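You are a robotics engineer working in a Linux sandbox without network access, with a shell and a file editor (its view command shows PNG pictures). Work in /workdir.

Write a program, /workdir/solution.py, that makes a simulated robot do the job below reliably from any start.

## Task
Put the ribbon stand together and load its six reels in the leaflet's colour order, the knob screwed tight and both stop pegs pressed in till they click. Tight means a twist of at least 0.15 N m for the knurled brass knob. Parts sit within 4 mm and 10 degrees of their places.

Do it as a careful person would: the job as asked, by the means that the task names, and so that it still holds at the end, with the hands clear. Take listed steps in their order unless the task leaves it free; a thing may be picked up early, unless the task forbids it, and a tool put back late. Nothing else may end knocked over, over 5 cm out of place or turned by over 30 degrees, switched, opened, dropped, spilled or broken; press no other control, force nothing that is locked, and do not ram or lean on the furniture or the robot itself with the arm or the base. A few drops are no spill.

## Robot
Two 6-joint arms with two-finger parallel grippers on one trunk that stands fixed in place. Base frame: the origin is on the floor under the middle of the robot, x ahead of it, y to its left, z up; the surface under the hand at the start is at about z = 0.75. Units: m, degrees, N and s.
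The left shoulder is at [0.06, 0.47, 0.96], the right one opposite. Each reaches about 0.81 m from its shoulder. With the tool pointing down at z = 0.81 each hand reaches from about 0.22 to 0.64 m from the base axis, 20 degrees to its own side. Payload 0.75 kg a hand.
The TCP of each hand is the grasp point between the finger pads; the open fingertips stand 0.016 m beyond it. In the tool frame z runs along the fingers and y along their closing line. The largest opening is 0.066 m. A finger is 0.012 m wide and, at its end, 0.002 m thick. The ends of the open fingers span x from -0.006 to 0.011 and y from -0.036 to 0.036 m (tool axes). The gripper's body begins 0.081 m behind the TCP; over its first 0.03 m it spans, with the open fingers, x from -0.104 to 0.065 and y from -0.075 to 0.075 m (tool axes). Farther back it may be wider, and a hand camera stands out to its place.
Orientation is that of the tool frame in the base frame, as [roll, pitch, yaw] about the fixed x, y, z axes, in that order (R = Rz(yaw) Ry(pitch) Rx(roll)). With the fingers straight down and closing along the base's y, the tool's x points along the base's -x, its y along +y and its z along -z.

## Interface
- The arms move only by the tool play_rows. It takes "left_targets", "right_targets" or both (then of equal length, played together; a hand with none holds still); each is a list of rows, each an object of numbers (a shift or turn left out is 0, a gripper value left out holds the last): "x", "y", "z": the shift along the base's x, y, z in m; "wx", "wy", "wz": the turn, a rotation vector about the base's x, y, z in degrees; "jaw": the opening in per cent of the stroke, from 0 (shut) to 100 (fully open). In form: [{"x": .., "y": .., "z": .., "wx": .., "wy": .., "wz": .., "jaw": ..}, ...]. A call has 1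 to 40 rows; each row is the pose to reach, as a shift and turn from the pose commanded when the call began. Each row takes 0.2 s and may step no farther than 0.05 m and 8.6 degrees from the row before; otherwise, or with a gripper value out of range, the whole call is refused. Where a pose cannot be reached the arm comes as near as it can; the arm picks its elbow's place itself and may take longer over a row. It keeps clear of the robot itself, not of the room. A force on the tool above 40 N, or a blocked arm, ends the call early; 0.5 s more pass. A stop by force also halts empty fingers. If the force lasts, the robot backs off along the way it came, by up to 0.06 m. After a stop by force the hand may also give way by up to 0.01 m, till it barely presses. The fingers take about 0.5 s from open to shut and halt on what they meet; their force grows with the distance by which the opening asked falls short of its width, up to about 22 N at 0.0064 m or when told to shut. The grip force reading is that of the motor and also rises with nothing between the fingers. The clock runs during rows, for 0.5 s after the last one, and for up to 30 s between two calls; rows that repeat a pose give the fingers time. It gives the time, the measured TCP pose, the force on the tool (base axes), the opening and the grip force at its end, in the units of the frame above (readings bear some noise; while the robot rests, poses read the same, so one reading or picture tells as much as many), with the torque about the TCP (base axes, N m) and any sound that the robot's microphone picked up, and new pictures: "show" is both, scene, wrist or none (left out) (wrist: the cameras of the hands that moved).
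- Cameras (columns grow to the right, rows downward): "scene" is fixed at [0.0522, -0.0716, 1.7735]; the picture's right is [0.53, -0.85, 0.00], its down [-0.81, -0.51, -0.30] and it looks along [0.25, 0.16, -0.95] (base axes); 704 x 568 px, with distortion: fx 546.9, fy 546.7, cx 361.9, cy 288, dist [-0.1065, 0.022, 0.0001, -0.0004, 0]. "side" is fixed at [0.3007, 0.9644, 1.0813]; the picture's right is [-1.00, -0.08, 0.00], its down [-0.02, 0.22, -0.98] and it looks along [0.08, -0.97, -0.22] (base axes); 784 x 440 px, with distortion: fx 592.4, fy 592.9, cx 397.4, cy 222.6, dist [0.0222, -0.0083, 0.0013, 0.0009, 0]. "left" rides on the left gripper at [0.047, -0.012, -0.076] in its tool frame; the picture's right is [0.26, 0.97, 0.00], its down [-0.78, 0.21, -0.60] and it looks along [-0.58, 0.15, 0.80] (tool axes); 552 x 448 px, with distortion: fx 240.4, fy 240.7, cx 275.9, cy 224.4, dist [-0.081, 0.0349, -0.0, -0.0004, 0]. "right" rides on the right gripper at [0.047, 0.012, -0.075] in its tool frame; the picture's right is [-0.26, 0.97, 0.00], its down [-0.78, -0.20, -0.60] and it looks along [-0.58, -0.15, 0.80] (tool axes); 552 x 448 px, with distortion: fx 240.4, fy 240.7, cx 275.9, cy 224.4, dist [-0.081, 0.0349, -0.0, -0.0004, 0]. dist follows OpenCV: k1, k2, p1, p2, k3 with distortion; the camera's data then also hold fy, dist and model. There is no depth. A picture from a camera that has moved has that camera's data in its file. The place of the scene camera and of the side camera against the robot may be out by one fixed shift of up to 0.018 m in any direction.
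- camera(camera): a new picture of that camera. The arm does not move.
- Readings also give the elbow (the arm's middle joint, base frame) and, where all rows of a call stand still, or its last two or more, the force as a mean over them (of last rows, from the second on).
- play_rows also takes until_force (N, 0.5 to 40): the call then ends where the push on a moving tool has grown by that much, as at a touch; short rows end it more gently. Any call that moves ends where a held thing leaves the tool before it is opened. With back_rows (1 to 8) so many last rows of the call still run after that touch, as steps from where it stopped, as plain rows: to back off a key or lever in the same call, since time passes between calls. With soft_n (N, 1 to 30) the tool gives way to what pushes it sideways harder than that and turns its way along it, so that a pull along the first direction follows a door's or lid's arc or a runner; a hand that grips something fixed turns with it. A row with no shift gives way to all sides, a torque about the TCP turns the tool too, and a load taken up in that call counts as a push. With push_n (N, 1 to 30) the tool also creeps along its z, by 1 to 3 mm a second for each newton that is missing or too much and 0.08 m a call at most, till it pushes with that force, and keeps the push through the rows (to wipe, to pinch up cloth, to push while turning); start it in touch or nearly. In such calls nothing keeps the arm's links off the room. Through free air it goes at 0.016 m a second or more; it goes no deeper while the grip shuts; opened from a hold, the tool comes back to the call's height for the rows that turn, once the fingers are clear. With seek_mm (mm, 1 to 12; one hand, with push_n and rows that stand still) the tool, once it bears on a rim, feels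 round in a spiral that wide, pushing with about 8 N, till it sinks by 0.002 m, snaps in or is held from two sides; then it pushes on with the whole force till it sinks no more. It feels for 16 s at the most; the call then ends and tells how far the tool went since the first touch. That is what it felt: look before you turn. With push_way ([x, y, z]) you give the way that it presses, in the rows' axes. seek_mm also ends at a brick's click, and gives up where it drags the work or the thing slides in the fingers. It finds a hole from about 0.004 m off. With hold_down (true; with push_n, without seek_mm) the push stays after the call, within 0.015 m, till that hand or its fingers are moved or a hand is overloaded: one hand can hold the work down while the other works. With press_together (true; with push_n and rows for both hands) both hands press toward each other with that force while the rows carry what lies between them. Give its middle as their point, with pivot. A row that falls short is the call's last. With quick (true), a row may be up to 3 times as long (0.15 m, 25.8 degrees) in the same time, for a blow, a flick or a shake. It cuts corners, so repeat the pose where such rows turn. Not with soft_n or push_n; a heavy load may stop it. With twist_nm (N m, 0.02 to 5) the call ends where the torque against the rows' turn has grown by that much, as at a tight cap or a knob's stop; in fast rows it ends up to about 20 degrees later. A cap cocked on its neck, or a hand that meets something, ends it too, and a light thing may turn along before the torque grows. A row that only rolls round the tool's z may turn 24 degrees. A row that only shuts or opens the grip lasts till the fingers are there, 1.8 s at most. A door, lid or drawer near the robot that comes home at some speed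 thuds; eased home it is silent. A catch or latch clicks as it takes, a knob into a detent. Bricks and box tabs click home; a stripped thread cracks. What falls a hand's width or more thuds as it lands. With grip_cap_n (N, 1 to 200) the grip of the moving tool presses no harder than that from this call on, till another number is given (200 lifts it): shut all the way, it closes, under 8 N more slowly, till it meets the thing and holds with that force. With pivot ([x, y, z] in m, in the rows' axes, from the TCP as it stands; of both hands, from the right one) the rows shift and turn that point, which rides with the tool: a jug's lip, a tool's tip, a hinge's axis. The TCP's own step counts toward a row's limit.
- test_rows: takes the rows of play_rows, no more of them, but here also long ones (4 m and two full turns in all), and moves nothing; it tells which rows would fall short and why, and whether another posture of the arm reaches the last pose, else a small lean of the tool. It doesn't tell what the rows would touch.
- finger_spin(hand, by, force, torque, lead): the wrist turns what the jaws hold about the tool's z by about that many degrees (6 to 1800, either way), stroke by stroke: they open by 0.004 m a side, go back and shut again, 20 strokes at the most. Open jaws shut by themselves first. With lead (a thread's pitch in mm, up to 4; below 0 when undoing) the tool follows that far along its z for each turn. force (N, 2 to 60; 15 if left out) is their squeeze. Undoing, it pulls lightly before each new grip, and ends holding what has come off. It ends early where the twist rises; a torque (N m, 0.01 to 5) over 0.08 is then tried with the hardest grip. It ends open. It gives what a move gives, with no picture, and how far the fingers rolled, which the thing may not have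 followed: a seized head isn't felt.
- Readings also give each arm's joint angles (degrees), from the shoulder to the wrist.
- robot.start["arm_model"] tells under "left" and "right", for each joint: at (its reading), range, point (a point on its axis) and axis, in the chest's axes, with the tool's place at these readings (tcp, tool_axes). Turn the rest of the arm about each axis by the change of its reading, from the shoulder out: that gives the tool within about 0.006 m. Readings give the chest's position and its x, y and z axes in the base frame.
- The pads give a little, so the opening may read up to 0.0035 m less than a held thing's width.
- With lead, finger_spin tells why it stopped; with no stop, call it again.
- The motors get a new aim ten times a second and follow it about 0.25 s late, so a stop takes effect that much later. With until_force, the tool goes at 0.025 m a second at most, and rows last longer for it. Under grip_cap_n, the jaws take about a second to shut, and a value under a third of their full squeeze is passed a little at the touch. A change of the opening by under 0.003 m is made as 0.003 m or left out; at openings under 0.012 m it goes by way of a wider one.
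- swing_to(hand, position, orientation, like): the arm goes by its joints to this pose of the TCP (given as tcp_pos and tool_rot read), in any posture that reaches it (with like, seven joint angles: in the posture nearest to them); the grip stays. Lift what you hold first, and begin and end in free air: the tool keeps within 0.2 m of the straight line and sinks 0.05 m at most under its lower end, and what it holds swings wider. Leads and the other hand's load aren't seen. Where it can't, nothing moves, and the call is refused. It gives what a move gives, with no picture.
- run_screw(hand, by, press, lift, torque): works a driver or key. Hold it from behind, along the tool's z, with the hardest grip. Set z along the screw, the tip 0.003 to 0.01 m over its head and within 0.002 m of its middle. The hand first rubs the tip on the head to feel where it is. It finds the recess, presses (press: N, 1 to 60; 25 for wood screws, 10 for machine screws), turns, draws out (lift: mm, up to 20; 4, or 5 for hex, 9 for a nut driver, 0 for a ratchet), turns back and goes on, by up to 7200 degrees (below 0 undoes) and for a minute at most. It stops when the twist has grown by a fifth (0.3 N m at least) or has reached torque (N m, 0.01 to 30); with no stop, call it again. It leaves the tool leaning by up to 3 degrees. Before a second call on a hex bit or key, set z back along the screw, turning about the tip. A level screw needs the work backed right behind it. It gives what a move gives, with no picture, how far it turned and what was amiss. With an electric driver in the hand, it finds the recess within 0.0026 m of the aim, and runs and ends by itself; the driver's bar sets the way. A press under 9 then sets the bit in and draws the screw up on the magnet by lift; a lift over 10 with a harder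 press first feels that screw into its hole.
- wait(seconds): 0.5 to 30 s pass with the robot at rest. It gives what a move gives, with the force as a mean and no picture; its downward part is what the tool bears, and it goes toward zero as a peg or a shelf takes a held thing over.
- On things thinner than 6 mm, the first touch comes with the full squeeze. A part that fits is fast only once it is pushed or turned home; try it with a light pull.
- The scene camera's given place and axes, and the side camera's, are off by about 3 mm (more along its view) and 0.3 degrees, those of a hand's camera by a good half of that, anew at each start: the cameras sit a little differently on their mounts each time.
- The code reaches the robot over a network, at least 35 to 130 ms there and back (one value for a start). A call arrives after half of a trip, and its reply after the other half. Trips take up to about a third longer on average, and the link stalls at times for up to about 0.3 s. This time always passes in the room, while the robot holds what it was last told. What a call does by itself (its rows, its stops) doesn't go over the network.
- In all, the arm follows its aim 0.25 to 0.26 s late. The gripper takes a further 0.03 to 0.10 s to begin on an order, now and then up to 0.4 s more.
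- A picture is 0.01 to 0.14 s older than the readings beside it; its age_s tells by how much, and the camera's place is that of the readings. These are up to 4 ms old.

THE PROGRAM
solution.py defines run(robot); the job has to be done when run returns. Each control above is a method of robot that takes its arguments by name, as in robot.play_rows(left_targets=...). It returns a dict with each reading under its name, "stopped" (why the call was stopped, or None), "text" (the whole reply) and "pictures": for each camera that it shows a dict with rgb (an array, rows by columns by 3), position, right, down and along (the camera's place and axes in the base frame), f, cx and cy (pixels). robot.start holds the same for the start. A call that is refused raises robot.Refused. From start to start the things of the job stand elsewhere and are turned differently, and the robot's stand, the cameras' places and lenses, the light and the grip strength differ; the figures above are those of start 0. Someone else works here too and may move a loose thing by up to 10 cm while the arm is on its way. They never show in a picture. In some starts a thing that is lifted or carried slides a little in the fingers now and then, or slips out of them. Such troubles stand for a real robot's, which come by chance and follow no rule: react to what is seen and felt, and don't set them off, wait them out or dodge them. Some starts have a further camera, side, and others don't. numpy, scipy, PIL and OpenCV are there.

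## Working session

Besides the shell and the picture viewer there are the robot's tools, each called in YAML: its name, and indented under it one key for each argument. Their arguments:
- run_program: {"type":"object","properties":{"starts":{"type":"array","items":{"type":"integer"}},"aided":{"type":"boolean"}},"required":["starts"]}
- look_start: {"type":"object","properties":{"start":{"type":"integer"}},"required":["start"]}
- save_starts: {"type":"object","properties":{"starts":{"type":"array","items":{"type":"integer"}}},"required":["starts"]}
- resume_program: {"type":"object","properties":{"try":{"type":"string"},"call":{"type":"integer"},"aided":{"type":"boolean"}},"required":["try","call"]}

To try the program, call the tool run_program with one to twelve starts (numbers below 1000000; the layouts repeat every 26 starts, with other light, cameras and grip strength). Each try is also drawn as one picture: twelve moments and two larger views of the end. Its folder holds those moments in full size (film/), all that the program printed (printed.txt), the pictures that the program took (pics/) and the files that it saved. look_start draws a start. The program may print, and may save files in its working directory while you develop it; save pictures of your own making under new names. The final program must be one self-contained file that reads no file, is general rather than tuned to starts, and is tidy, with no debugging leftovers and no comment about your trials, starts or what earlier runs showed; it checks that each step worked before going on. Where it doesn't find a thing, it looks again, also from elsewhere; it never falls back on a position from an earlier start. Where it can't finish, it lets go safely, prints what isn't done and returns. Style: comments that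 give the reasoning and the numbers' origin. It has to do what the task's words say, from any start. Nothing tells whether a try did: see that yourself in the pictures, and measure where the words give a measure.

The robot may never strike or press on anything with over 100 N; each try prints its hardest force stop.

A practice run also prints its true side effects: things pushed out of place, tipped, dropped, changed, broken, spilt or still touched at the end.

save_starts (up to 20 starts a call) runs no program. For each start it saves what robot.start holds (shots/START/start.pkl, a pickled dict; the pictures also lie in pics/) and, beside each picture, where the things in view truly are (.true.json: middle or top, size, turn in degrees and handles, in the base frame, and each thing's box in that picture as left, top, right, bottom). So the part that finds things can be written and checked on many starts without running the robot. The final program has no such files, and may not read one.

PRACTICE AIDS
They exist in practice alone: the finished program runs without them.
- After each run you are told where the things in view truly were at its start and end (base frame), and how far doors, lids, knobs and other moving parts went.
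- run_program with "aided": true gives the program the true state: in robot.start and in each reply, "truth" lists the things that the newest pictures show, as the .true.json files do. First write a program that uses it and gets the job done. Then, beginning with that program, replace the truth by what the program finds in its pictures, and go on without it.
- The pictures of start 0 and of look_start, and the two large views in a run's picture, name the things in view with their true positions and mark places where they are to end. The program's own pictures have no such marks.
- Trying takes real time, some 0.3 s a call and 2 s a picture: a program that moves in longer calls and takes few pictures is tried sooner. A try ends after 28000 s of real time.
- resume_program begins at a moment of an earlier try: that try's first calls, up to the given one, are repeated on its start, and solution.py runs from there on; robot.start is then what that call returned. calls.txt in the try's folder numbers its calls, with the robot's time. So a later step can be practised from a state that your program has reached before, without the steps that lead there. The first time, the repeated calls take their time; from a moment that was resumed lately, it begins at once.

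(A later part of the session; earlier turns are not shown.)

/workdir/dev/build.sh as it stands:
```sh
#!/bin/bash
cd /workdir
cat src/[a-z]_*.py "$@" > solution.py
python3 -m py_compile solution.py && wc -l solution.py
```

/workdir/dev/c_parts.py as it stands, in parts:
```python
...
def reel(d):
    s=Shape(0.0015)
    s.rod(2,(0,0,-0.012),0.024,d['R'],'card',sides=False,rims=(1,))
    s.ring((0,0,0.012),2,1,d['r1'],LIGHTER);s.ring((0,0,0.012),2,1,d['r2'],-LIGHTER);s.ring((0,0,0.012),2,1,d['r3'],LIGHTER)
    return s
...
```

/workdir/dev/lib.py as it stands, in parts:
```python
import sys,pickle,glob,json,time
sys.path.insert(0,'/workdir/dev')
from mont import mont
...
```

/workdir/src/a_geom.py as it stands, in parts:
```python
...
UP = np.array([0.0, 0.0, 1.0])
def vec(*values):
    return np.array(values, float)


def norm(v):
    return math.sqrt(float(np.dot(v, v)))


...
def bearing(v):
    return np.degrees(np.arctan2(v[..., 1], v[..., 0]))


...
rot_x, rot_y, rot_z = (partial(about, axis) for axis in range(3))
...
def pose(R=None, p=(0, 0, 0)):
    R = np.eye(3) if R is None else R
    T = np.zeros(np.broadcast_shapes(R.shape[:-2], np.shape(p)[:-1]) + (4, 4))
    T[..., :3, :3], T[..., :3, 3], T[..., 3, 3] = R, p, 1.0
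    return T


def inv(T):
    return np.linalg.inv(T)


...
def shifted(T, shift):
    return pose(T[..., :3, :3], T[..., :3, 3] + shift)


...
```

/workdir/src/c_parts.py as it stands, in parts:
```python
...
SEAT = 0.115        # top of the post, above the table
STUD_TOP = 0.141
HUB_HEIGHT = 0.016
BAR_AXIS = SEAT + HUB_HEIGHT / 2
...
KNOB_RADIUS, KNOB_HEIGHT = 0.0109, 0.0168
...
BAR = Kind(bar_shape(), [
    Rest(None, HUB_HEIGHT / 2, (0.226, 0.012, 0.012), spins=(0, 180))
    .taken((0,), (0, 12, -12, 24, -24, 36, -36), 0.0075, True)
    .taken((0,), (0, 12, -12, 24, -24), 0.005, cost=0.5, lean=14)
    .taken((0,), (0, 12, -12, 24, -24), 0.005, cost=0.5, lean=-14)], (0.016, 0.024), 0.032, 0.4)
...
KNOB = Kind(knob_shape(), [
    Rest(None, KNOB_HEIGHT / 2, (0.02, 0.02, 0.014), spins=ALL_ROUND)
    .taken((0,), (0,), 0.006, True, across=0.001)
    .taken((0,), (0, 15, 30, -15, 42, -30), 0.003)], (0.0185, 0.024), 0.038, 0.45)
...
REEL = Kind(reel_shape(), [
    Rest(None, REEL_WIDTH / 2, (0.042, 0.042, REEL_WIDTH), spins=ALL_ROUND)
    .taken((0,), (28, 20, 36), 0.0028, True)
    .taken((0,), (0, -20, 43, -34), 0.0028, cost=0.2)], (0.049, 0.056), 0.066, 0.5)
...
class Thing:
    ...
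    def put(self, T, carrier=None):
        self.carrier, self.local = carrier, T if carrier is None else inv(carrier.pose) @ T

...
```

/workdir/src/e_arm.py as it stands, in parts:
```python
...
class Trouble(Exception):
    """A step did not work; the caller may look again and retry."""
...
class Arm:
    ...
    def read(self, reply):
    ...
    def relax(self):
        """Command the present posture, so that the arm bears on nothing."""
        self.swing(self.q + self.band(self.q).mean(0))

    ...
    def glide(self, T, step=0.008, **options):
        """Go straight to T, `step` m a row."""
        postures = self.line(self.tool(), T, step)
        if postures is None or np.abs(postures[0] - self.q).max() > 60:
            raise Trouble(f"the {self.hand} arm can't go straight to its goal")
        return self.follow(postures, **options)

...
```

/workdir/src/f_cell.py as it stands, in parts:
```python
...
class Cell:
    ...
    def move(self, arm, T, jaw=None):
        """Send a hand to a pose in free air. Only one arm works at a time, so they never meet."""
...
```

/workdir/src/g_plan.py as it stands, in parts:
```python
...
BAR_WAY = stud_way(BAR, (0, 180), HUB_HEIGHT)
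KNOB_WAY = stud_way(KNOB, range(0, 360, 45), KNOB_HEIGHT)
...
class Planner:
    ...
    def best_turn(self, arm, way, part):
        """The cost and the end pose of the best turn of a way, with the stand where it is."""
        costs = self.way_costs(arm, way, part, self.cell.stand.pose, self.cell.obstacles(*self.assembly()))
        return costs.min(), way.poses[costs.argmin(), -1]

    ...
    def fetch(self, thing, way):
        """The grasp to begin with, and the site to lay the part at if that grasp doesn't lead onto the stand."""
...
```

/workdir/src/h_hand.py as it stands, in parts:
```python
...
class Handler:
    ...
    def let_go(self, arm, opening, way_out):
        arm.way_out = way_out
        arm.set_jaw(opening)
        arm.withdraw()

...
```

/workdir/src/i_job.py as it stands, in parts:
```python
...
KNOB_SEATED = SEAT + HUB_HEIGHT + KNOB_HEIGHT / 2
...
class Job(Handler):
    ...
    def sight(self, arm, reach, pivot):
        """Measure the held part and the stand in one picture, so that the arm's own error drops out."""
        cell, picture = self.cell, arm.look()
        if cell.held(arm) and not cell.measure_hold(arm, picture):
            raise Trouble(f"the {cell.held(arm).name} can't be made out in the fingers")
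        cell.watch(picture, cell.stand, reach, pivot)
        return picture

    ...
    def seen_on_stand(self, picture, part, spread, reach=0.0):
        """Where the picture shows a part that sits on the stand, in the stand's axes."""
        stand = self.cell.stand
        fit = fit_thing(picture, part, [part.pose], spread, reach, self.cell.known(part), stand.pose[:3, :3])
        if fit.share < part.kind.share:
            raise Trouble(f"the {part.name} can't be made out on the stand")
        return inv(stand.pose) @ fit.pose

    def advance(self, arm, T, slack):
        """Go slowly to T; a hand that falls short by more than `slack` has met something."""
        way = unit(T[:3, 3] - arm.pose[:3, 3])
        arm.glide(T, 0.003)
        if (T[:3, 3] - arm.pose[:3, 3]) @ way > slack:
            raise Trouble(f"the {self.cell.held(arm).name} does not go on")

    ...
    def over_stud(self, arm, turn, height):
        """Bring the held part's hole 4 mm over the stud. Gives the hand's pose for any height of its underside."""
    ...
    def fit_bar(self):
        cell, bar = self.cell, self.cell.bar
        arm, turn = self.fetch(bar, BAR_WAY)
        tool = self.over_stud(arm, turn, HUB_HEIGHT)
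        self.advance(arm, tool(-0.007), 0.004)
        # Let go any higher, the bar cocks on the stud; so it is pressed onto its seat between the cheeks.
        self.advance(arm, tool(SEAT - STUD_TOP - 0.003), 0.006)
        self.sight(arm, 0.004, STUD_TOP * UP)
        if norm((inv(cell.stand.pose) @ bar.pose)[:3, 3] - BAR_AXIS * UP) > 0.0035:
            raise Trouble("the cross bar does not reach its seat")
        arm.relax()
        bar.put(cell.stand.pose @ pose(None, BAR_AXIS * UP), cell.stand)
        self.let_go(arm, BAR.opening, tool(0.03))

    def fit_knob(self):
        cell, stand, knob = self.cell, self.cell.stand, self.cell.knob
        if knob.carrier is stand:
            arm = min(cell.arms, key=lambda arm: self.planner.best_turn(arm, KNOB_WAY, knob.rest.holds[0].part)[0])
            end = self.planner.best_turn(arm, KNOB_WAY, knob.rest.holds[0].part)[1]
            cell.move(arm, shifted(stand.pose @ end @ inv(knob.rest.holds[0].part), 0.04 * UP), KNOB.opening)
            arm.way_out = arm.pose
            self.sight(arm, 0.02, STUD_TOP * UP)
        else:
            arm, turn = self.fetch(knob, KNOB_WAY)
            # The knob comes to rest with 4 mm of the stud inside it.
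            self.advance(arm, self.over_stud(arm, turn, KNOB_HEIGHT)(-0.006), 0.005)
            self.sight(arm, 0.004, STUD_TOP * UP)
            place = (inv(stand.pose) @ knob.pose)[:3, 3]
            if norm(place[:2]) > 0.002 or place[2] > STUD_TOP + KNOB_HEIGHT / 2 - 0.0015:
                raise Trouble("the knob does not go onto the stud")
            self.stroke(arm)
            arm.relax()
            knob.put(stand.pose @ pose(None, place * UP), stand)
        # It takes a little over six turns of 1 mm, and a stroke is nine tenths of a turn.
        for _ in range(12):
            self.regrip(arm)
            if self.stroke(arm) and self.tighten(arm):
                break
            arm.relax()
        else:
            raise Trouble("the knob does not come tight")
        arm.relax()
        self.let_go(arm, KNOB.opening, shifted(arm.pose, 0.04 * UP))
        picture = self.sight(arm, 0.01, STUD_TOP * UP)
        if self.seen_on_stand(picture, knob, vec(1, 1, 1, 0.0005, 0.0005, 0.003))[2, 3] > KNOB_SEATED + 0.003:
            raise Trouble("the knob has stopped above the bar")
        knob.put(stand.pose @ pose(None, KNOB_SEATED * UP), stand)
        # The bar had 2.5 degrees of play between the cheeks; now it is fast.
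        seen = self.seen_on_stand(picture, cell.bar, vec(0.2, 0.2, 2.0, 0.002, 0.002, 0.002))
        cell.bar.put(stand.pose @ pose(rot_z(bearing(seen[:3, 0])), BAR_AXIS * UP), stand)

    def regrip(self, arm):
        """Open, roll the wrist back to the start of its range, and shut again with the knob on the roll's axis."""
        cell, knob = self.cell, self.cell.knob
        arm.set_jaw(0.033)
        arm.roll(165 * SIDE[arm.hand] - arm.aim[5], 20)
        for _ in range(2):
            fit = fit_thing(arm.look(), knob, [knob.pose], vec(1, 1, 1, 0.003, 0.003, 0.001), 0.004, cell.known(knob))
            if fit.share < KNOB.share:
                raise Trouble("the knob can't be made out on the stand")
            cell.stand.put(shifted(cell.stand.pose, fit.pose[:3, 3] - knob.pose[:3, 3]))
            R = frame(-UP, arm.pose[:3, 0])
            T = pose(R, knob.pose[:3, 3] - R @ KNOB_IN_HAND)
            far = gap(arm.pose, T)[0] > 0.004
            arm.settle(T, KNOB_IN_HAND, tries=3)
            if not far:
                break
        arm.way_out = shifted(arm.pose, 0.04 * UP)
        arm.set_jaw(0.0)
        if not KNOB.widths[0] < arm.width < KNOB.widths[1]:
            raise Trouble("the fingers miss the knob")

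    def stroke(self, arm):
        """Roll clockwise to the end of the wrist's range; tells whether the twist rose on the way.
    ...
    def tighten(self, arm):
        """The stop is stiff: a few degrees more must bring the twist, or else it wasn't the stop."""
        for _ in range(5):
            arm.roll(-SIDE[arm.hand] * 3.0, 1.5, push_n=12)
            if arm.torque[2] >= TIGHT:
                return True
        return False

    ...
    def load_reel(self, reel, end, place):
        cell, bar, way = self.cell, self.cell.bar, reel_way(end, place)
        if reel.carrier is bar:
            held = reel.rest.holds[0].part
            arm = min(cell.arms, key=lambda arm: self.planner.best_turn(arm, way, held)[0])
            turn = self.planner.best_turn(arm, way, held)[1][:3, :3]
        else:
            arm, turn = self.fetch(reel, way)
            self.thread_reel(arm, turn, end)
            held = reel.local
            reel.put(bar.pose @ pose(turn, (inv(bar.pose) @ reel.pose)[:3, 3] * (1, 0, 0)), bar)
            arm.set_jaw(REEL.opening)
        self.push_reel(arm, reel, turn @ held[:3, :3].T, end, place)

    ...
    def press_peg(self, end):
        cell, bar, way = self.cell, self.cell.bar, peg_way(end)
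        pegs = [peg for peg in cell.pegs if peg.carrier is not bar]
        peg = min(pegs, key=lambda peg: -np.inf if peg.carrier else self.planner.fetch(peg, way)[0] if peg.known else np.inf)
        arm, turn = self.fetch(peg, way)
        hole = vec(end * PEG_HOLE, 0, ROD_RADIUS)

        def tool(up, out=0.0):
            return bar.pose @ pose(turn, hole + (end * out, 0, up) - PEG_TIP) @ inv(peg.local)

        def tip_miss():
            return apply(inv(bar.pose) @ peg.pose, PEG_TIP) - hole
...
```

View /workdir/v/a.png

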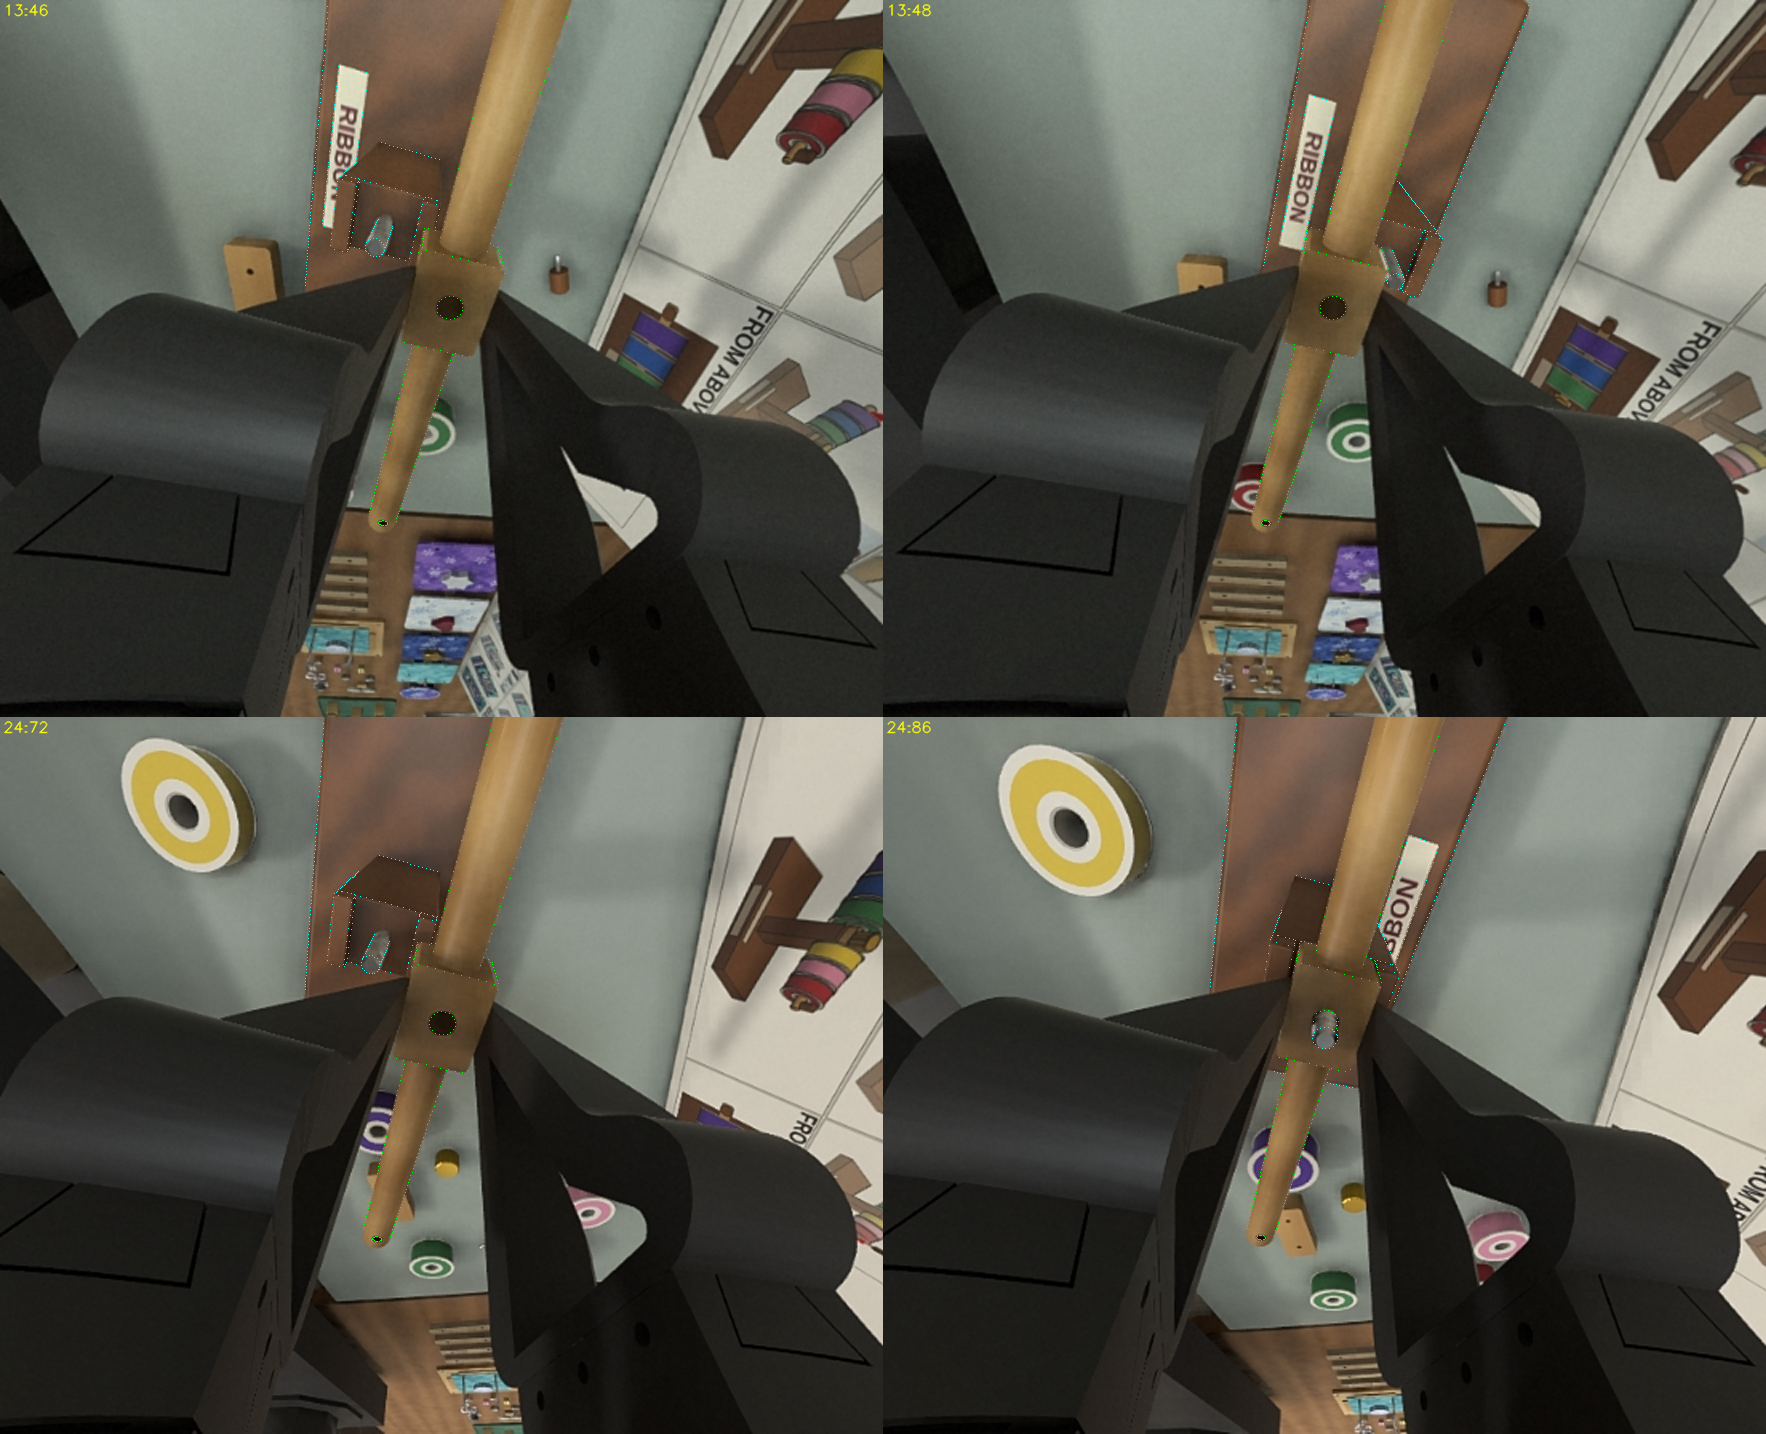

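```bash
cd /workdir; cat > dev/sub.py <<'E'
def sub(f,a,b,n=1):
    f='/workdir/'+f; s=open(f).read(); assert s.count(a)>=1,(f,a); assert n==0 or s.count(a)==1,('many',f,a); open(f,'w').write(s.replace(a,b))
E
python3 - <<'E'
import sys; sys.path.insert(0,'/workdir/dev')
from sub import sub
f='src/i_job.py'
sub(f,'''        cell, bar = self.cell, self.cell.bar
        arm, turn = self.fetch(bar, BAR_WAY)
        tool = self.over_stud(arm, turn, HUB_HEIGHT)
        self.advance(arm, tool(-0.007), 0.004)
        # Let go any higher, the bar cocks on the stud; so it is pressed onto its seat between the cheeks.
        self.advance(arm, tool(SEAT - STUD_TOP - 0.003), 0.006)
        self.sight(arm, 0.004, STUD_TOP * UP)
        if norm((inv(cell.stand.pose) @ bar.pose)[:3, 3] - BAR_AXIS * UP) > 0.0035:
            raise Trouble("the cross bar does not reach its seat")
        arm.relax()
        bar.put(cell.stand.pose @ pose(None, BAR_AXIS * UP), cell.stand)
        self.let_go(arm, BAR.opening, tool(0.03))
''','''        cell, bar = self.cell, self.cell.bar
        if bar.carrier is cell.stand:
            return
        arm, turn = self.fetch(bar, BAR_WAY)
        tool = self.over_stud(arm, turn, HUB_HEIGHT)
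        self.advance(arm, tool(-0.007), 0.005)
        # Let go any higher, the bar cocks on the stud; so it is pressed onto its seat between the cheeks.
        self.advance(arm, tool(SEAT - STUD_TOP - 0.002), 0.009)
        self.sight(arm, 0.004, STUD_TOP * UP)
        # From above, heights read up to 4 mm too large; on top of the cheeks the bar would be 6 mm higher still.
        x, y, z = (inv(cell.stand.pose) @ bar.pose)[:3, 3]
        if math.hypot(x, y) > 0.003 or z > BAR_AXIS + 0.0055:
            raise Trouble("the cross bar does not reach its seat")
        arm.relax()
        bar.put(cell.stand.pose @ pose(None, BAR_AXIS * UP), cell.stand)
        self.let_go(arm, BAR.opening, arm.way_out)
''')
s=open('/workdir/'+f).read()
a=s.index('    def fit_knob(self):'); b=s.index('    def regrip(self')
s=s[:a]+'''    def fit_knob(self):
        cell, stand, knob = self.cell, self.cell.stand, self.cell.knob
        if knob.carrier is stand:
            arm, turn = self.best_hand(KNOB_WAY)
            cell.move(arm, stand.pose @ pose(turn, (STUD_TOP + 0.04) * UP) @ inv(KNOB.rests[0].holds[0].part), KNOB.opening)
            arm.way_out = arm.pose
            self.sight(arm, 0.02, STUD_TOP * UP)
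        else:
            arm, turn = self.fetch(knob, KNOB_WAY)
            self.start_knob(arm, turn)
        # It takes a little over six turns of 1 mm, and a stroke is nine tenths of a turn.
        for _ in range(12):
            self.regrip(arm)
            tight = self.stroke(arm) and self.tighten(arm)
            arm.relax()
            if tight:
                break
        else:
            raise Trouble("the knob does not come tight")
        self.let_go(arm, KNOB.opening, arm.way_out)
        # The bar had 2.5 degrees of play between the cheeks; now it is fast.
        picture = self.sight(arm, 0.01, STUD_TOP * UP)
        bar = self.seen_on_stand(picture, cell.bar, vec(0.2, 0.2, 2.0, 0.002, 0.002, 0.002))
        cell.bar.put(stand.pose @ pose(rot_z(bearing(bar[:3, 0])), BAR_AXIS * UP), stand)
        rise = (self.seen_on_stand(picture, knob, vec(1, 1, 1, 0.001, 0.001, 0.003)) - bar)[2, 3] + BAR_AXIS - KNOB_SEATED
        if rise > 0.004:
            raise Trouble("the knob has stopped above the bar")
        knob.put(stand.pose @ pose(None, KNOB_SEATED * UP), stand)

    def start_knob(self, arm, turn):
        """Set the knob on, give it a first turn, and feel that the stud is inside before the fingers open."""
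        stand, knob = self.cell.stand, self.cell.knob

        def place():
            self.sight(arm, 0.004, STUD_TOP * UP)
            return (inv(stand.pose) @ knob.pose)[:2, 3]

        # It comes to rest with 4 mm of the stud inside it.
        self.advance(arm, self.over_stud(arm, turn, KNOB_HEIGHT)(-0.005), 0.008)
        self.stroke(arm)
        arm.relax()
        before, T = place(), arm.pose
        arm.glide(shifted(T, 0.004 * stand.pose[:3, 0]), 0.002)
        if norm(before) > 0.003 or norm(place() - before) > 0.002:
            raise Trouble("the knob does not go onto the stud")
        arm.glide(T, 0.002)
        knob.put(stand.pose @ pose(None, (STUD_TOP - 0.0045 + KNOB_HEIGHT / 2) * UP), stand)

'''+s[b:]
open('/workdir/'+f,'w').write(s)
sub(f,'''            held = reel.rest.holds[0].part
            arm = min(cell.arms, key=lambda arm: self.planner.best_turn(arm, way, held)[0])
            turn = self.planner.best_turn(arm, way, held)[1][:3, :3]
''','''            held = REEL.rests[0].holds[0].part
            arm, turn = self.best_hand(way)
''')
sub(f,'''    def advance(self''','''    def best_hand(self, way):
        """The arm and the turn for going back to a part that is on the stand already."""
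        options = [(*self.planner.best_turn(arm, way, way.kind.rests[0].holds[0].part), arm) for arm in self.cell.arms]
        _, end, arm = min(options, key=lambda option: option[0])
        return arm, end[:3, :3]

    def advance(self''')
sub(f,'''        pegs = [peg for peg in cell.pegs if peg.carrier is not bar]
''','''        if any(peg.carrier is bar and end * peg.local[0, 3] > 0 for peg in cell.pegs):
            return
        pegs = [peg for peg in cell.pegs if peg.carrier is not bar]
''')
E
dev/build.sh exp/debug.py
```

```text
2375 solution.py
```

run_program:
  starts: [24,13,10,0]
  aided: true

```text
start 24: the program ran to its end; ended at 885 s after 656 calls; force stops 0; side effects: none; picture: runs/031_start24/film.png
truly, at the start (base frame, m): ribbon stand base middle [0.498, 0.205, 0.82], turned 81.0 degrees; cross bar middle [0.264, 0.002, 0.758], turned -93.0 degrees; purple ribbon reel middle [0.366, 0.127, 0.762], turned -115.0 degrees; blue ribbon reel middle [0.56, 0.431, 0.762], turned -168.0 degrees; green ribbon reel middle [0.366, -0.107, 0.762], turned 96.0 degrees; yellow ribbon reel middle [0.328, 0.359, 0.762], turned 79.0 degrees; pink ribbon reel middle [0.545, -0.023, 0.762], turned -25.0 degrees; red ribbon reel middle [0.528, -0.123, 0.762], turned 174.0 degrees; knurled brass knob middle [0.413, 0.062, 0.758], turned -6.0 degrees; stop peg middle [0.47, 0.021, 0.756], turned 102.0 degrees; stop peg middle [0.438, -0.095, 0.756], turned 15.0 degrees; peg block middle [0.35, 0.025, 0.758], turned -90.0 degrees; spacer strip middle [0.37, -0.35, 0.754], turned -88.0 degrees; purple album page middle [0.545, -0.34, 0.77], turned -89.0 degrees; spacer strip middle [0.37, -0.403, 0.754], turned -91.0 degrees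; spacer strip middle [0.37, -0.456, 0.754], turned -89.0 degrees
truly, at the end (base frame, m): ribbon stand base middle [0.435, 0.311, 0.82], turned 65.0 degrees; cross bar middle [0.435, 0.311, 0.873], turned -115.0 degrees; purple ribbon reel middle [0.366, 0.127, 0.762], turned -115.0 degrees; blue ribbon reel middle [0.413, 0.265, 0.872], turned 155.0 degrees; green ribbon reel middle [0.424, 0.288, 0.872], turned -25.0 degrees; yellow ribbon reel middle [0.446, 0.336, 0.872], turned -35.0 degrees; pink ribbon reel middle [0.459, 0.363, 0.872], turned 155.0 degrees; red ribbon reel middle [0.528, -0.123, 0.762], turned 174.0 degrees; knurled brass knob middle [0.435, 0.311, 0.889], turned -6.0 degrees; stop peg middle [0.47, 0.021, 0.756], turned 102.0 degrees; stop peg middle [0.438, -0.095, 0.756], turned 15.0 degrees; teal t-shirt middle [0.412, 0.552, 0.772], its own corners (two of the hem, then the upper outer ends) [[0.361, 0.545, 0.755], [0.38, 0.554, 0.752], [0.45, 0.495, 0.751], [0.328, 0.63, 0.751]], the middle of its top edge [0.46, 0.597, 0.752], 23% lying open; album back board middle [0.37, -0.65, 0.788], turned -90.0 degrees; spacer strip middle [0.37, -0.509, 0.754], turned -92.0 degrees; spacer strip middle [0.37, -0.456, 0.754], turned -89.0 degrees; spacer strip middle [0.37, -0.403, 0.754], turned -91.0 degrees
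[101] knob: the left arm was stopped: stopped in row 6 (left hand): the held thing left the tool; the commanded pose is now the measured one
[376] knob: the knob does not come tight
[530] blue reel: the stand is not where it was
[591] pink reel: the pink reel can't be made out on the stand
[601] pink reel: the pink reel can't be made out on the stand
[612] pink reel: the pink reel can't be made out on the stand
[622] pink reel: the pink reel can't be made out on the stand
[632] pink reel: the pink reel can't be made out on the stand
[642] pink reel: the pink reel can't be made out on the stand
[652] pink reel: the pink reel can't be made out on the stand
[655] gave up at: pink reel
[656] Not done: pink reel, purple reel, red reel, first stop peg, second stop peg
calls 656 t 885 cpu 68

start 13: the program ran to its end; ended at 1082 s after 804 calls; force stops 0; side effects: none; picture: runs/031_start13/film.png
truly, at the start (base frame, m): ribbon stand base middle [0.449, 0.119, 0.82], turned -98.0 degrees; cross bar middle [0.271, 0.085, 0.758], turned 108.0 degrees; purple ribbon reel middle [0.303, 0.29, 0.762], turned 132.0 degrees; blue ribbon reel middle [0.521, 0.436, 0.762], turned -2.0 degrees; green ribbon reel middle [0.476, -0.083, 0.762], turned 178.0 degrees; yellow ribbon reel middle [0.528, 0.304, 0.762], turned -8.0 degrees; pink ribbon reel middle [0.287, -0.154, 0.762], turned 77.0 degrees; red ribbon reel middle [0.388, -0.176, 0.762], turned -8.0 degrees; knurled brass knob middle [0.417, -0.076, 0.758], turned 102.0 degrees; stop peg middle [0.277, 0.36, 0.756], turned -144.0 degrees; stop peg middle [0.555, 0.066, 0.756], turned -70.0 degrees; peg block middle [0.35, 0.025, 0.758], turned -90.0 degrees; spacer strip middle [0.37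, -0.35, 0.754], turned -88.0 degrees; purple album page middle [0.545, -0.34, 0.77], turned -89.0 degrees; spacer strip middle [0.37, -0.403, 0.754], turned -91.0 degrees; spacer strip middle [0.37, -0.456, 0.754], turned -89.0 degrees
truly, at the end (base frame, m): ribbon stand base middle [0.489, 0.137, 0.82], turned -125.0 degrees; cross bar middle [0.489, 0.137, 0.873], turned 55.0 degrees; purple ribbon reel middle [0.303, 0.29, 0.762], turned 132.0 degrees; blue ribbon reel middle [0.597, 0.492, 0.762], turned -16.0 degrees; green ribbon reel middle [0.504, 0.158, 0.872], turned -35.0 degrees; yellow ribbon reel middle [0.473, 0.115, 0.872], turned 145.0 degrees; pink ribbon reel middle [0.287, -0.154, 0.762], turned 77.0 degrees; red ribbon reel middle [0.388, -0.176, 0.762], turned -8.0 degrees; knurled brass knob middle [0.489, 0.137, 0.889], turned 54.0 degrees; stop peg middle [0.277, 0.36, 0.756], turned -144.0 degrees; stop peg middle [0.555, 0.066, 0.756], turned -70.0 degrees; teal t-shirt middle [0.413, 0.552, 0.772], its own corners (two of the hem, then the upper outer ends) [[0.361, 0.545, 0.755], [0.38, 0.553, 0.752], [0.45, 0.495, 0.751], [0.328, 0.63, 0.751]], the middle of its top edge [0.46, 0.596, 0.752], 23% lying open; album back board middle [0.37, -0.65, 0.788], turned -90.0 degrees; spacer strip middle [0.37, -0.509, 0.754], turned -92.0 degrees; spacer strip middle [0.37, -0.456, 0.754], turned -89.0 degrees; spacer strip middle [0.37, -0.403, 0.754], turned -91.0 degrees
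[263] knob: the stand is not where it was
[291] knob: the left arm was stopped: stopped (left hand): the held thing left the tool; the commanded pose is now the measured one
[520] knob: the left arm was stopped: stopped (left hand): the held thing left the tool; the commanded pose is now the measured one
[632] green reel: the stand is not where it was
[674] yellow reel: the yellow reel is not where it was
[725] yellow reel: the stand is not where it was
[784] blue reel: the blue reel does not go on
[799] blue reel: the stand can't be brought within reach of both hands
[800] blue reel: the stand can't be brought within reach of both hands
[801] blue reel: the stand can't be brought within reach of both hands
[802] blue reel: the stand can't be brought within reach of both hands
[803] blue reel: the stand can't be brought within reach of both hands
[804] blue reel: the stand can't be brought within reach of both hands
[804] gave up at: blue reel
[804] Not done: blue reel, pink reel, purple reel, red reel, first stop peg, second stop peg
calls 804 t 1076 cpu 72

start 10: the program ran to its end; ended at 452 s after 258 calls; force stops 1, the hardest at 40 N; side effects: reel knob is still touched; picture: runs/031_start10/film.png
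truly, at the start (base frame, m): ribbon stand base middle [0.528, 0.184, 0.82], turned 87.0 degrees; cross bar middle [0.337, 0.23, 0.758], turned 101.0 degrees; purple ribbon reel middle [0.322, -0.028, 0.762], turned 37.0 degrees; blue ribbon reel middle [0.38, 0.398, 0.762], turned 94.0 degrees; green ribbon reel middle [0.425, -0.126, 0.762], turned 7.0 degrees; yellow ribbon reel middle [0.571, 0.37, 0.762], turned 21.0 degrees; pink ribbon reel middle [0.451, -0.027, 0.762], turned -98.0 degrees; red ribbon reel middle [0.581, -0.087, 0.762], turned -28.0 degrees; knurled brass knob middle [0.53, 0.036, 0.758], turned 27.0 degrees; stop peg middle [0.34, -0.109, 0.756], turned 165.0 degrees; stop peg middle [0.609, -0.181, 0.756], turned 7.0 degrees; peg block middle [0.4, 0.075, 0.758], turned -90.0 degrees; spacer strip middle [0.42, -0.3, 0.754], turned -88.0 degrees; spacer strip middle [0.42, -0.353, 0.754], turned -91.0 degrees; spacer strip middle [0.42, -0.406, 0.754], turned -89.0 degrees; purple album page middle [0.595, -0.29, 0.77], turned -89.0 degrees
truly, at the end (base frame, m): ribbon stand base middle [0.361, 0.178, 0.8], turned -64.0 degrees; cross bar middle [0.41, 0.201, 0.799], turned -64.0 degrees; purple ribbon reel middle [0.322, -0.028, 0.762], turned 37.0 degrees; blue ribbon reel middle [0.391, 0.421, 0.762], turned 100.0 degrees; green ribbon reel middle [0.425, -0.126, 0.762], turned 7.0 degrees; yellow ribbon reel middle [0.571, 0.37, 0.762], turned 21.0 degrees; pink ribbon reel middle [0.451, -0.027, 0.762], turned -98.0 degrees; red ribbon reel middle [0.581, -0.087, 0.762], turned -28.0 degrees; knurled brass knob middle [0.428, 0.211, 0.8], turned -64.0 degrees; stop peg middle [0.34, -0.109, 0.756], turned 165.0 degrees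; stop peg middle [0.609, -0.181, 0.756], turned 7.0 degrees; peg block middle [0.401, 0.072, 0.758], turned -90.0 degrees; ribbon stand leaflet middle [0.744, 0.109, 0.883], turned -92.0 degrees; album back board middle [0.42, -0.6, 0.788], turned -90.0 degrees; spacer strip middle [0.42, -0.459, 0.754], turned -92.0 degrees; spacer strip middle [0.42, -0.406, 0.754], turned -89.0 degrees
[134] knob: the knob does not go onto the stud
[162] knob: the knob does not go onto the stud
[210] knob: the knob does not go onto the stud
[220] knob: the stand is not where it was
[228] knob: the stand is not where it was
[236] knob: the stand is not where it was
[244] knob: the stand is not where it was
[246] gave up at: knob
[248] letting go: the left arm was stopped: stopped in row 6 (left hand): the force on the tool passed its limit at 40 N (the readings are from after the stop); the commanded pose is now the measured one
[250] letting go: the left arm can't go straight to its goal
[256] letting go: the left arm was stopped: stopped in row 9 (left hand): the arm was blocked (hand on something outside); the commanded pose is now the measured one
[258] Not done: knob, green reel, yellow reel, blue reel, pink reel, purple reel, red reel, first stop peg, second stop peg
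calls 258 t 452 cpu 66

start 0: the program ran to its end; ended at 934 s after 626 calls; force stops 1, the hardest at 40 N; side effects: none; picture: runs/031_start0/film.png
truly, at the start (base frame, m): ribbon stand base middle [0.495, 0.116, 0.82], turned 77.0 degrees; cross bar middle [0.269, 0.06, 0.758], turned -83.0 degrees; purple ribbon reel middle [0.266, 0.238, 0.762], turned 24.0 degrees; blue ribbon reel middle [0.328, 0.352, 0.762], turned -144.0 degrees; green ribbon reel middle [0.439, -0.048, 0.762], turned 98.0 degrees; yellow ribbon reel middle [0.426, 0.286, 0.762], turned 48.0 degrees; pink ribbon reel middle [0.285, -0.155, 0.762], turned -135.0 degrees; red ribbon reel middle [0.614, -0.18, 0.762], turned -173.0 degrees; knurled brass knob middle [0.338, -0.075, 0.758], turned 79.0 degrees; stop peg middle [0.378, 0.145, 0.756], turned -35.0 degrees; stop peg middle [0.427, -0.214, 0.756], turned 11.0 degrees; peg block middle [0.35, 0.025, 0.758], turned -90.0 degrees; spacer strip middle [0.37, -0.35, 0.754], turned -88.0 degrees; spacer strip middle [0.37, -0.403, 0.754], turned -91.0 degrees; ribbon stand leaflet middle [0.707, 0.097, 0.883], turned -91.0 degrees; purple album page middle [0.545, -0.34, 0.77], turned -89.0 degrees
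truly, at the end (base frame, m): ribbon stand base middle [0.505, 0.123, 0.82], turned -96.0 degrees; cross bar middle [0.505, 0.123, 0.873], turned 85.0 degrees; purple ribbon reel middle [0.266, 0.238, 0.762], turned 24.0 degrees; blue ribbon reel middle [0.536, 0.346, 0.762], turned 90.0 degrees; green ribbon reel middle [0.508, 0.156, 0.871], turned 175.0 degrees; yellow ribbon reel middle [0.503, 0.097, 0.872], turned 175.0 degrees; pink ribbon reel middle [0.285, -0.155, 0.762], turned -135.0 degrees; red ribbon reel middle [0.614, -0.18, 0.762], turned -173.0 degrees; knurled brass knob middle [0.505, 0.123, 0.889], turned 130.0 degrees; stop peg middle [0.378, 0.145, 0.756], turned -35.0 degrees; stop peg middle [0.427, -0.214, 0.756], turned 11.0 degrees; teal t-shirt middle [0.413, 0.552, 0.772], its own corners (two of the hem, then the upper outer ends) [[0.361, 0.545, 0.755], [0.38, 0.553, 0.752], [0.45, 0.495, 0.751], [0.328, 0.63, 0.751]], the middle of its top edge [0.46, 0.596, 0.752], 23% lying open; album back board middle [0.37, -0.65, 0.788], turned -90.0 degrees; spacer strip middle [0.37, -0.509, 0.754], turned -92.0 degrees; spacer strip middle [0.37, -0.456, 0.754], turned -89.0 degrees; spacer strip middle [0.37, -0.403, 0.754], turned -91.0 degrees
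[290] knob: the knob can't be made out on the stand
[310] knob: the left arm was stopped: stopped in row 6 (left hand): the force on the tool passed its limit at 40 N (the readings are from after the stop); the commanded pose is now the measured one
[504] blue reel: the stand is not where it was
[521] blue reel: the stand is not where it was
[538] blue reel: the stand is not where it was
[557] blue reel: the stand is not where it was
[578] blue reel: the blue reel does not go on
[596] blue reel: the blue reel does not go on
[615] blue reel: the blue reel does not go onto the bar
[617] gave up at: blue reel
[626] Not done: blue reel, pink reel, purple reel, red reel, first stop peg, second stop peg
calls 626 t 934 cpu 70
```

```bash
cd /workdir; f=runs/031_start24/log.txt; awk '$1>=88 && $1<=215' $f | cut -c1-150 | grep -v 'fit measure_hold\|fit watch' | head -135
```

```text
  88  184.1   travel left 2 miss [ 1.9  0.8 -0.4] q [50.2 45.  62.8 -2.9 71.5 -8.1]
  94  189.0   settle True 5 [ 0.1  0.4 -0. ] 0.2 q [50.3 47.8 64.6 -2.7 67.5 -8.3]
  98  192.1   settle True 3 [ 0.1 -0.4  0.2] 0.1 q [50.3 50.5 65.3 -2.8 64.1 -8.1]
  99  193.7   jaw (0.0, 4) 0.022
 100  195.9   >> play_rows ['stopped in row 6 (left hand): the held thing left the tool; the commanded pose is now the measured one']
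 101  196.7 !!! knob: the left arm was stopped: stopped in row 6 (left hand): the held thing left the tool; the commanded pose is now the measured one
 101  196.7 === STEP knob cpu 50
 103  203.0   travel left 2 miss [ 0.3 -0.7  0.5] q [-19.9 -14.9  99.8   0.   85.2   0.4]
 104  203.0     find knob True [404.2  60.2 758.4] 0 pic 104
 104  203.0 survey []
 104  203.0 PICK knob left tilt 0 cost 0.8 at [404.2  60.2 758.4] final True
 106  209.3   travel left 2 miss [ 1.7 -0.8  1.4] q [50.9 44.8 63.  -2.9 71.8  7.8]
 110  212.4   settle True 3 [0.1 0.  1.2] 0.1 q [50.9 47.1 65.6 -2.7 67.   7.5]
 114  215.6   settle True 3 [-0.  -0.5  0.5] 0.2 q [51.  49.8 66.5 -2.9 63.3  7.7]
 115  217.1   jaw (0.0, 4) 0.022
 117  219.3   held knob 0.022 [ 0.1 -0.3  1.4] [-0.8  0.3  0. ]
 118  223.3   travel left 1 miss [-1.5  0.9  0. ] q [24.6 12.  97.  -1.7 70.6  0.8]
 119  223.3   sight knob [  0.7   1.  179.3] z[-0.4 -1.4 57.3] x[ -0.2 -57.3  -1.4] TRUE [  1.3  -0.5 176. ] y-58 t1
 121  225.1   sight knob [ 21.9   1.5 158.1] z[-0.3 -0.9 57.3] x[  0.1 -57.3  -0.9] TRUE [ 21.9   0.3 155. ] y-58 t2
 123  227.1   sight knob [-23.2   1.9 160.4] z[ 0.3 -0.9 57.3] x[  0.4 -57.3  -0.9] TRUE [-22.4   0.6 158. ] y-58 t2
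 128  231.6   settle True 5 [-0.3  0.1  0.3] 0.1 q [ 24.3  12.2 102.1  -0.9  62.8   0.3]
 129  233.2   advance lag [-0.6 -0.1  3.8] F [-4.  -1.9 15. ]
 130  234.6   roll q6 -40 lag -0.6 tq 0.07 F [-2.3 -1.2  7.1] w 0.022 [425.8 306.2 913.6]
 131  235.9   roll q6 -80 lag -0.4 tq 0.02 F [-3.6 -0.9 12.6] w 0.022 [426.5 306.6 912.7]
 132  237.3   roll q6 -120 lag -0.2 tq 0.04 F [-0.5 -2.7  9.4] w 0.0223 [426.9 306.2 912.5]
 133  238.8   roll q6 -160 lag -0.1 tq 0.06 F [-2.2 -1.2 17.9] w 0.0223 [427.3 305.5 911.7]
 135  239.6   sight knob [  1.2  -1.8 148.1] z[ 1.2  6.8 56.9] x[-20.   53.4  -6. ] TRUE [ -0.   0. 145.] y143 t0
 137  241.1   sight knob [  1.1  -2.  148.5] z[ 1.   7.2 56.8] x[-19.3  53.6  -6.4] TRUE [ -0.   0. 145.] y142 t0
 139  243.6   jaw (0.033,) 0.0332
 142  248.7   roll q6 165 lag 0.3 tq 0.0 F [-0.6  1.3 -1.6] w 0.0332 [427.6 305.2 912.2]
 143  248.7     fit regrip knob pic 143 share 0.89 n 28 off [ 2.1 -1.2  3.6] [ 0.2 -0.9 -0. ]
 147  252.1   settle True 4 [ 0.  -0.5 -0. ] 0.2 q [ 25.3  14.9  99.7  -2.6  65.2 166.4]
 148  253.5   jaw (0.0,) 0.0217
 149  255.1   roll q6 127 lag -0.4 tq 0.01 F [-3.6  0.3 14.7] w 0.0214 [427.6 302.1 910.6]
 150  256.4   roll q6 87 lag -0.8 tq 0.04 F [-3.8  0.8 13.8] w 0.0217 [427.1 301.9 910.7]
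 151  257.8   roll q6 47 lag -0.5 tq 0.04 F [-1.8  0.3 14.8] w 0.0214 [427.1 303.2 910.8]
 152  259.1   roll q6 8 lag -0.8 tq 0.08 F [-0.8  0.8 12.6] w 0.0214 [427.1 304.5 910.8]
 153  260.5   roll q6 -33 lag -0.6 tq 0.06 F [-2.6  2.5 13.5] w 0.0214 [427.6 305.8 910.3]
 154  261.9   roll q6 -73 lag -0.2 tq 0.03 F [-1.9  2.7 15. ] w 0.0214 [428.4 306.6 909.8]
 155  263.6   roll q6 -113 lag -0.1 tq 0.01 F [-3.4  3.3 16. ] w 0.0214 [429.  306.3 909.3]
 156  265.0   roll q6 -153 lag -0.3 tq 0.04 F [ 0.9  0.7 10.6] w 0.0214 [429.1 304.8 909.2]
 157  265.7   roll q6 -159 lag -1.0 tq 0.08 F [ 1.5  0.4 13.4] w 0.0214 [429.2 304.4 909.2]
 159  267.9   jaw (0.033,) 0.0325
 162  273.1   roll q6 165 lag 0.4 tq 0.02 F [-0.2  1.  -2.2] w 0.0325 [429.2 304.1 909.5]
 163  273.1     fit regrip knob pic 163 share 0.96 n 32 off [ 0.9 -0.5  1. ] [ 0.3 -0.1 -0. ]
 165  274.8   settle True 2 [-0.3  0.2 -0.2] 0.2 q [ 25.3  14.9  99.7  -2.8  65.  164.3]
 166  276.1   jaw (0.0,) 0.0217
 167  277.5   roll q6 125 lag -0.5 tq 0.04 F [-4.3  0.7 15.5] w 0.0214 [428.  302.2 909.3]
 168  279.1   roll q6 85 lag -0.4 tq 0.06 F [-9.   3.  10.4] w 0.0214 [427.1 302.2 909.4]
 169  280.8   roll q6 45 lag -0.3 tq 0.04 F [-5.6  1.6  8.2] w 0.0214 [427.  302.9 909.6]
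 170  282.2   roll q6 5 lag -0.5 tq 0.05 F [-3.7  2.5 13.1] w 0.0214 [427.6 304.  909.4]
 171  283.6   roll q6 -35 lag -0.6 tq 0.08 F [-2.8  3.  12.9] w 0.0214 [428.6 305.5 909.2]
 172  284.9   roll q6 -75 lag -0.6 tq 0.04 F [-5.8  4.  12.3] w 0.0214 [428.6 306.2 908.5]
 173  286.3   roll q6 -115 lag -0.2 tq 0.01 F [-1.5  1.6 14.1] w 0.0214 [429.1 305.8 908. ]
 174  288.0   roll q6 -155 lag -0.4 tq 0.04 F [-4.3  2.6 15.4] w 0.0214 [429.5 304.5 907.5]
 176  290.2   jaw (0.033,) 0.0325
 179  295.2   roll q6 165 lag 0.3 tq 0.04 F [ 0.1 -0.1 -0.5] w 0.0325 [429.9 304.3 908.2]
 180  295.2     fit regrip knob pic 180 share 0.96 n 32 off [ 0.3 -0.1  0.3] [ 0.2  0.2 -0. ]
 184  298.6   settle True 4 [ 0.1 -0.  -0.2] 0.3 q [ 25.4  15.   99.6  -3.   64.9 165. ]
 185  299.9   jaw (0.0,) 0.022
 186  301.3   roll q6 126 lag -0.6 tq 0.06 F [-3.6 -1.6 18.6] w 0.0214 [428.7 301.2 909.3]
 187  302.7   roll q6 86 lag -0.6 tq 0.04 F [-7.7  1.8 10.7] w 0.0214 [427.  301.3 909.1]
 188  304.0   roll q6 46 lag -0.6 tq 0.08 F [-10.4   3.1  10.3] w 0.0214 [427.1 302.2 909.4]
 189  305.5   roll q6 6 lag -0.8 tq 0.07 F [-4.   2.2 14.6] w 0.0214 [428.1 303.8 909.4]
 190  306.9   roll q6 -34 lag -0.5 tq 0.06 F [-0.4  1.6 17.3] w 0.0214 [429.  305.6 908.8]
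 191  308.2   roll q6 -74 lag -0.7 tq 0.06 F [-4.8  5.6  9.6] w 0.0214 [429.1 306.4 908.2]
 192  309.6   roll q6 -115 lag -0.0 tq 0.01 F [-2.   2.5 14.4] w 0.0214 [430.  306.2 907.6]
 193  311.0   roll q6 -154 lag -0.5 tq 0.1 F [-0.2  1.1 16. ] w 0.0214 [430.4 304.5 907.2]
 194  311.9   roll q6 -160 lag -0.4 tq 0.01 F [-6.2  2.5 10.3] w 0.0214 [430.4 304.2 907.1]
 196  314.0   jaw (0.033,) 0.0335
 199  319.2   roll q6 165 lag 0.4 tq 0.03 F [ 4.5 -1.   1. ] w 0.0335 [430.4 304.  907.6]
 200  319.2     fit regrip knob pic 200 share 0.91 n 30 off [ 0.6 -0.4  0.3] [ 0.3 -0.  -0. ]
 204  322.5   settle True 4 [ 0.2 -0.1 -0.5] 0.3 q [ 25.4  15.2  99.5  -3.   64.8 164.4]
 205  323.9   jaw (0.0,) 0.0217
 206  325.2   roll q6 126 lag -0.9 tq 0.08 F [-6.5 -1.2 12. ] w 0.0205 [428.7 298.6 907.2]
 207  326.8   roll q6 85 lag -0.8 tq 0.16 F [-8.8 -0.4 15.1] w 0.0201 [427.5 297.6 907.1]
 208  327.8   roll q6 82 lag -0.8 tq 0.1 F [-6.2 -0.4 15.9] w 0.0201 [427.4 297.6 907. ]
 209  328.7   roll q6 79 lag -0.7 tq 0.11 F [-5.4 -2.2 11.4] w 0.0201 [427.3 297.6 906.9]
 210  329.7   roll q6 76 lag -0.7 tq 0.14 F [-5.4 -1.6 16.3] w 0.0201 [427.1 297.7 906.8]
 211  330.7   roll q6 73 lag -0.6 tq 0.13 F [-6.2 -1.  16.4] w 0.0198 [427.1 297.8 906.7]
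 212  331.6   roll q6 70 lag -0.8 tq 0.14 F [-8.  -0.4 14.1] w 0.0198 [426.7 298.  906.6]
 214  333.8   jaw (0.033,) 0.0329
 215  335.3   roll q6 164 lag 0.6 tq 0.0 F [-2.   0.8 -2.6] w 0.0329 [426.7 298.2 906.5]
```

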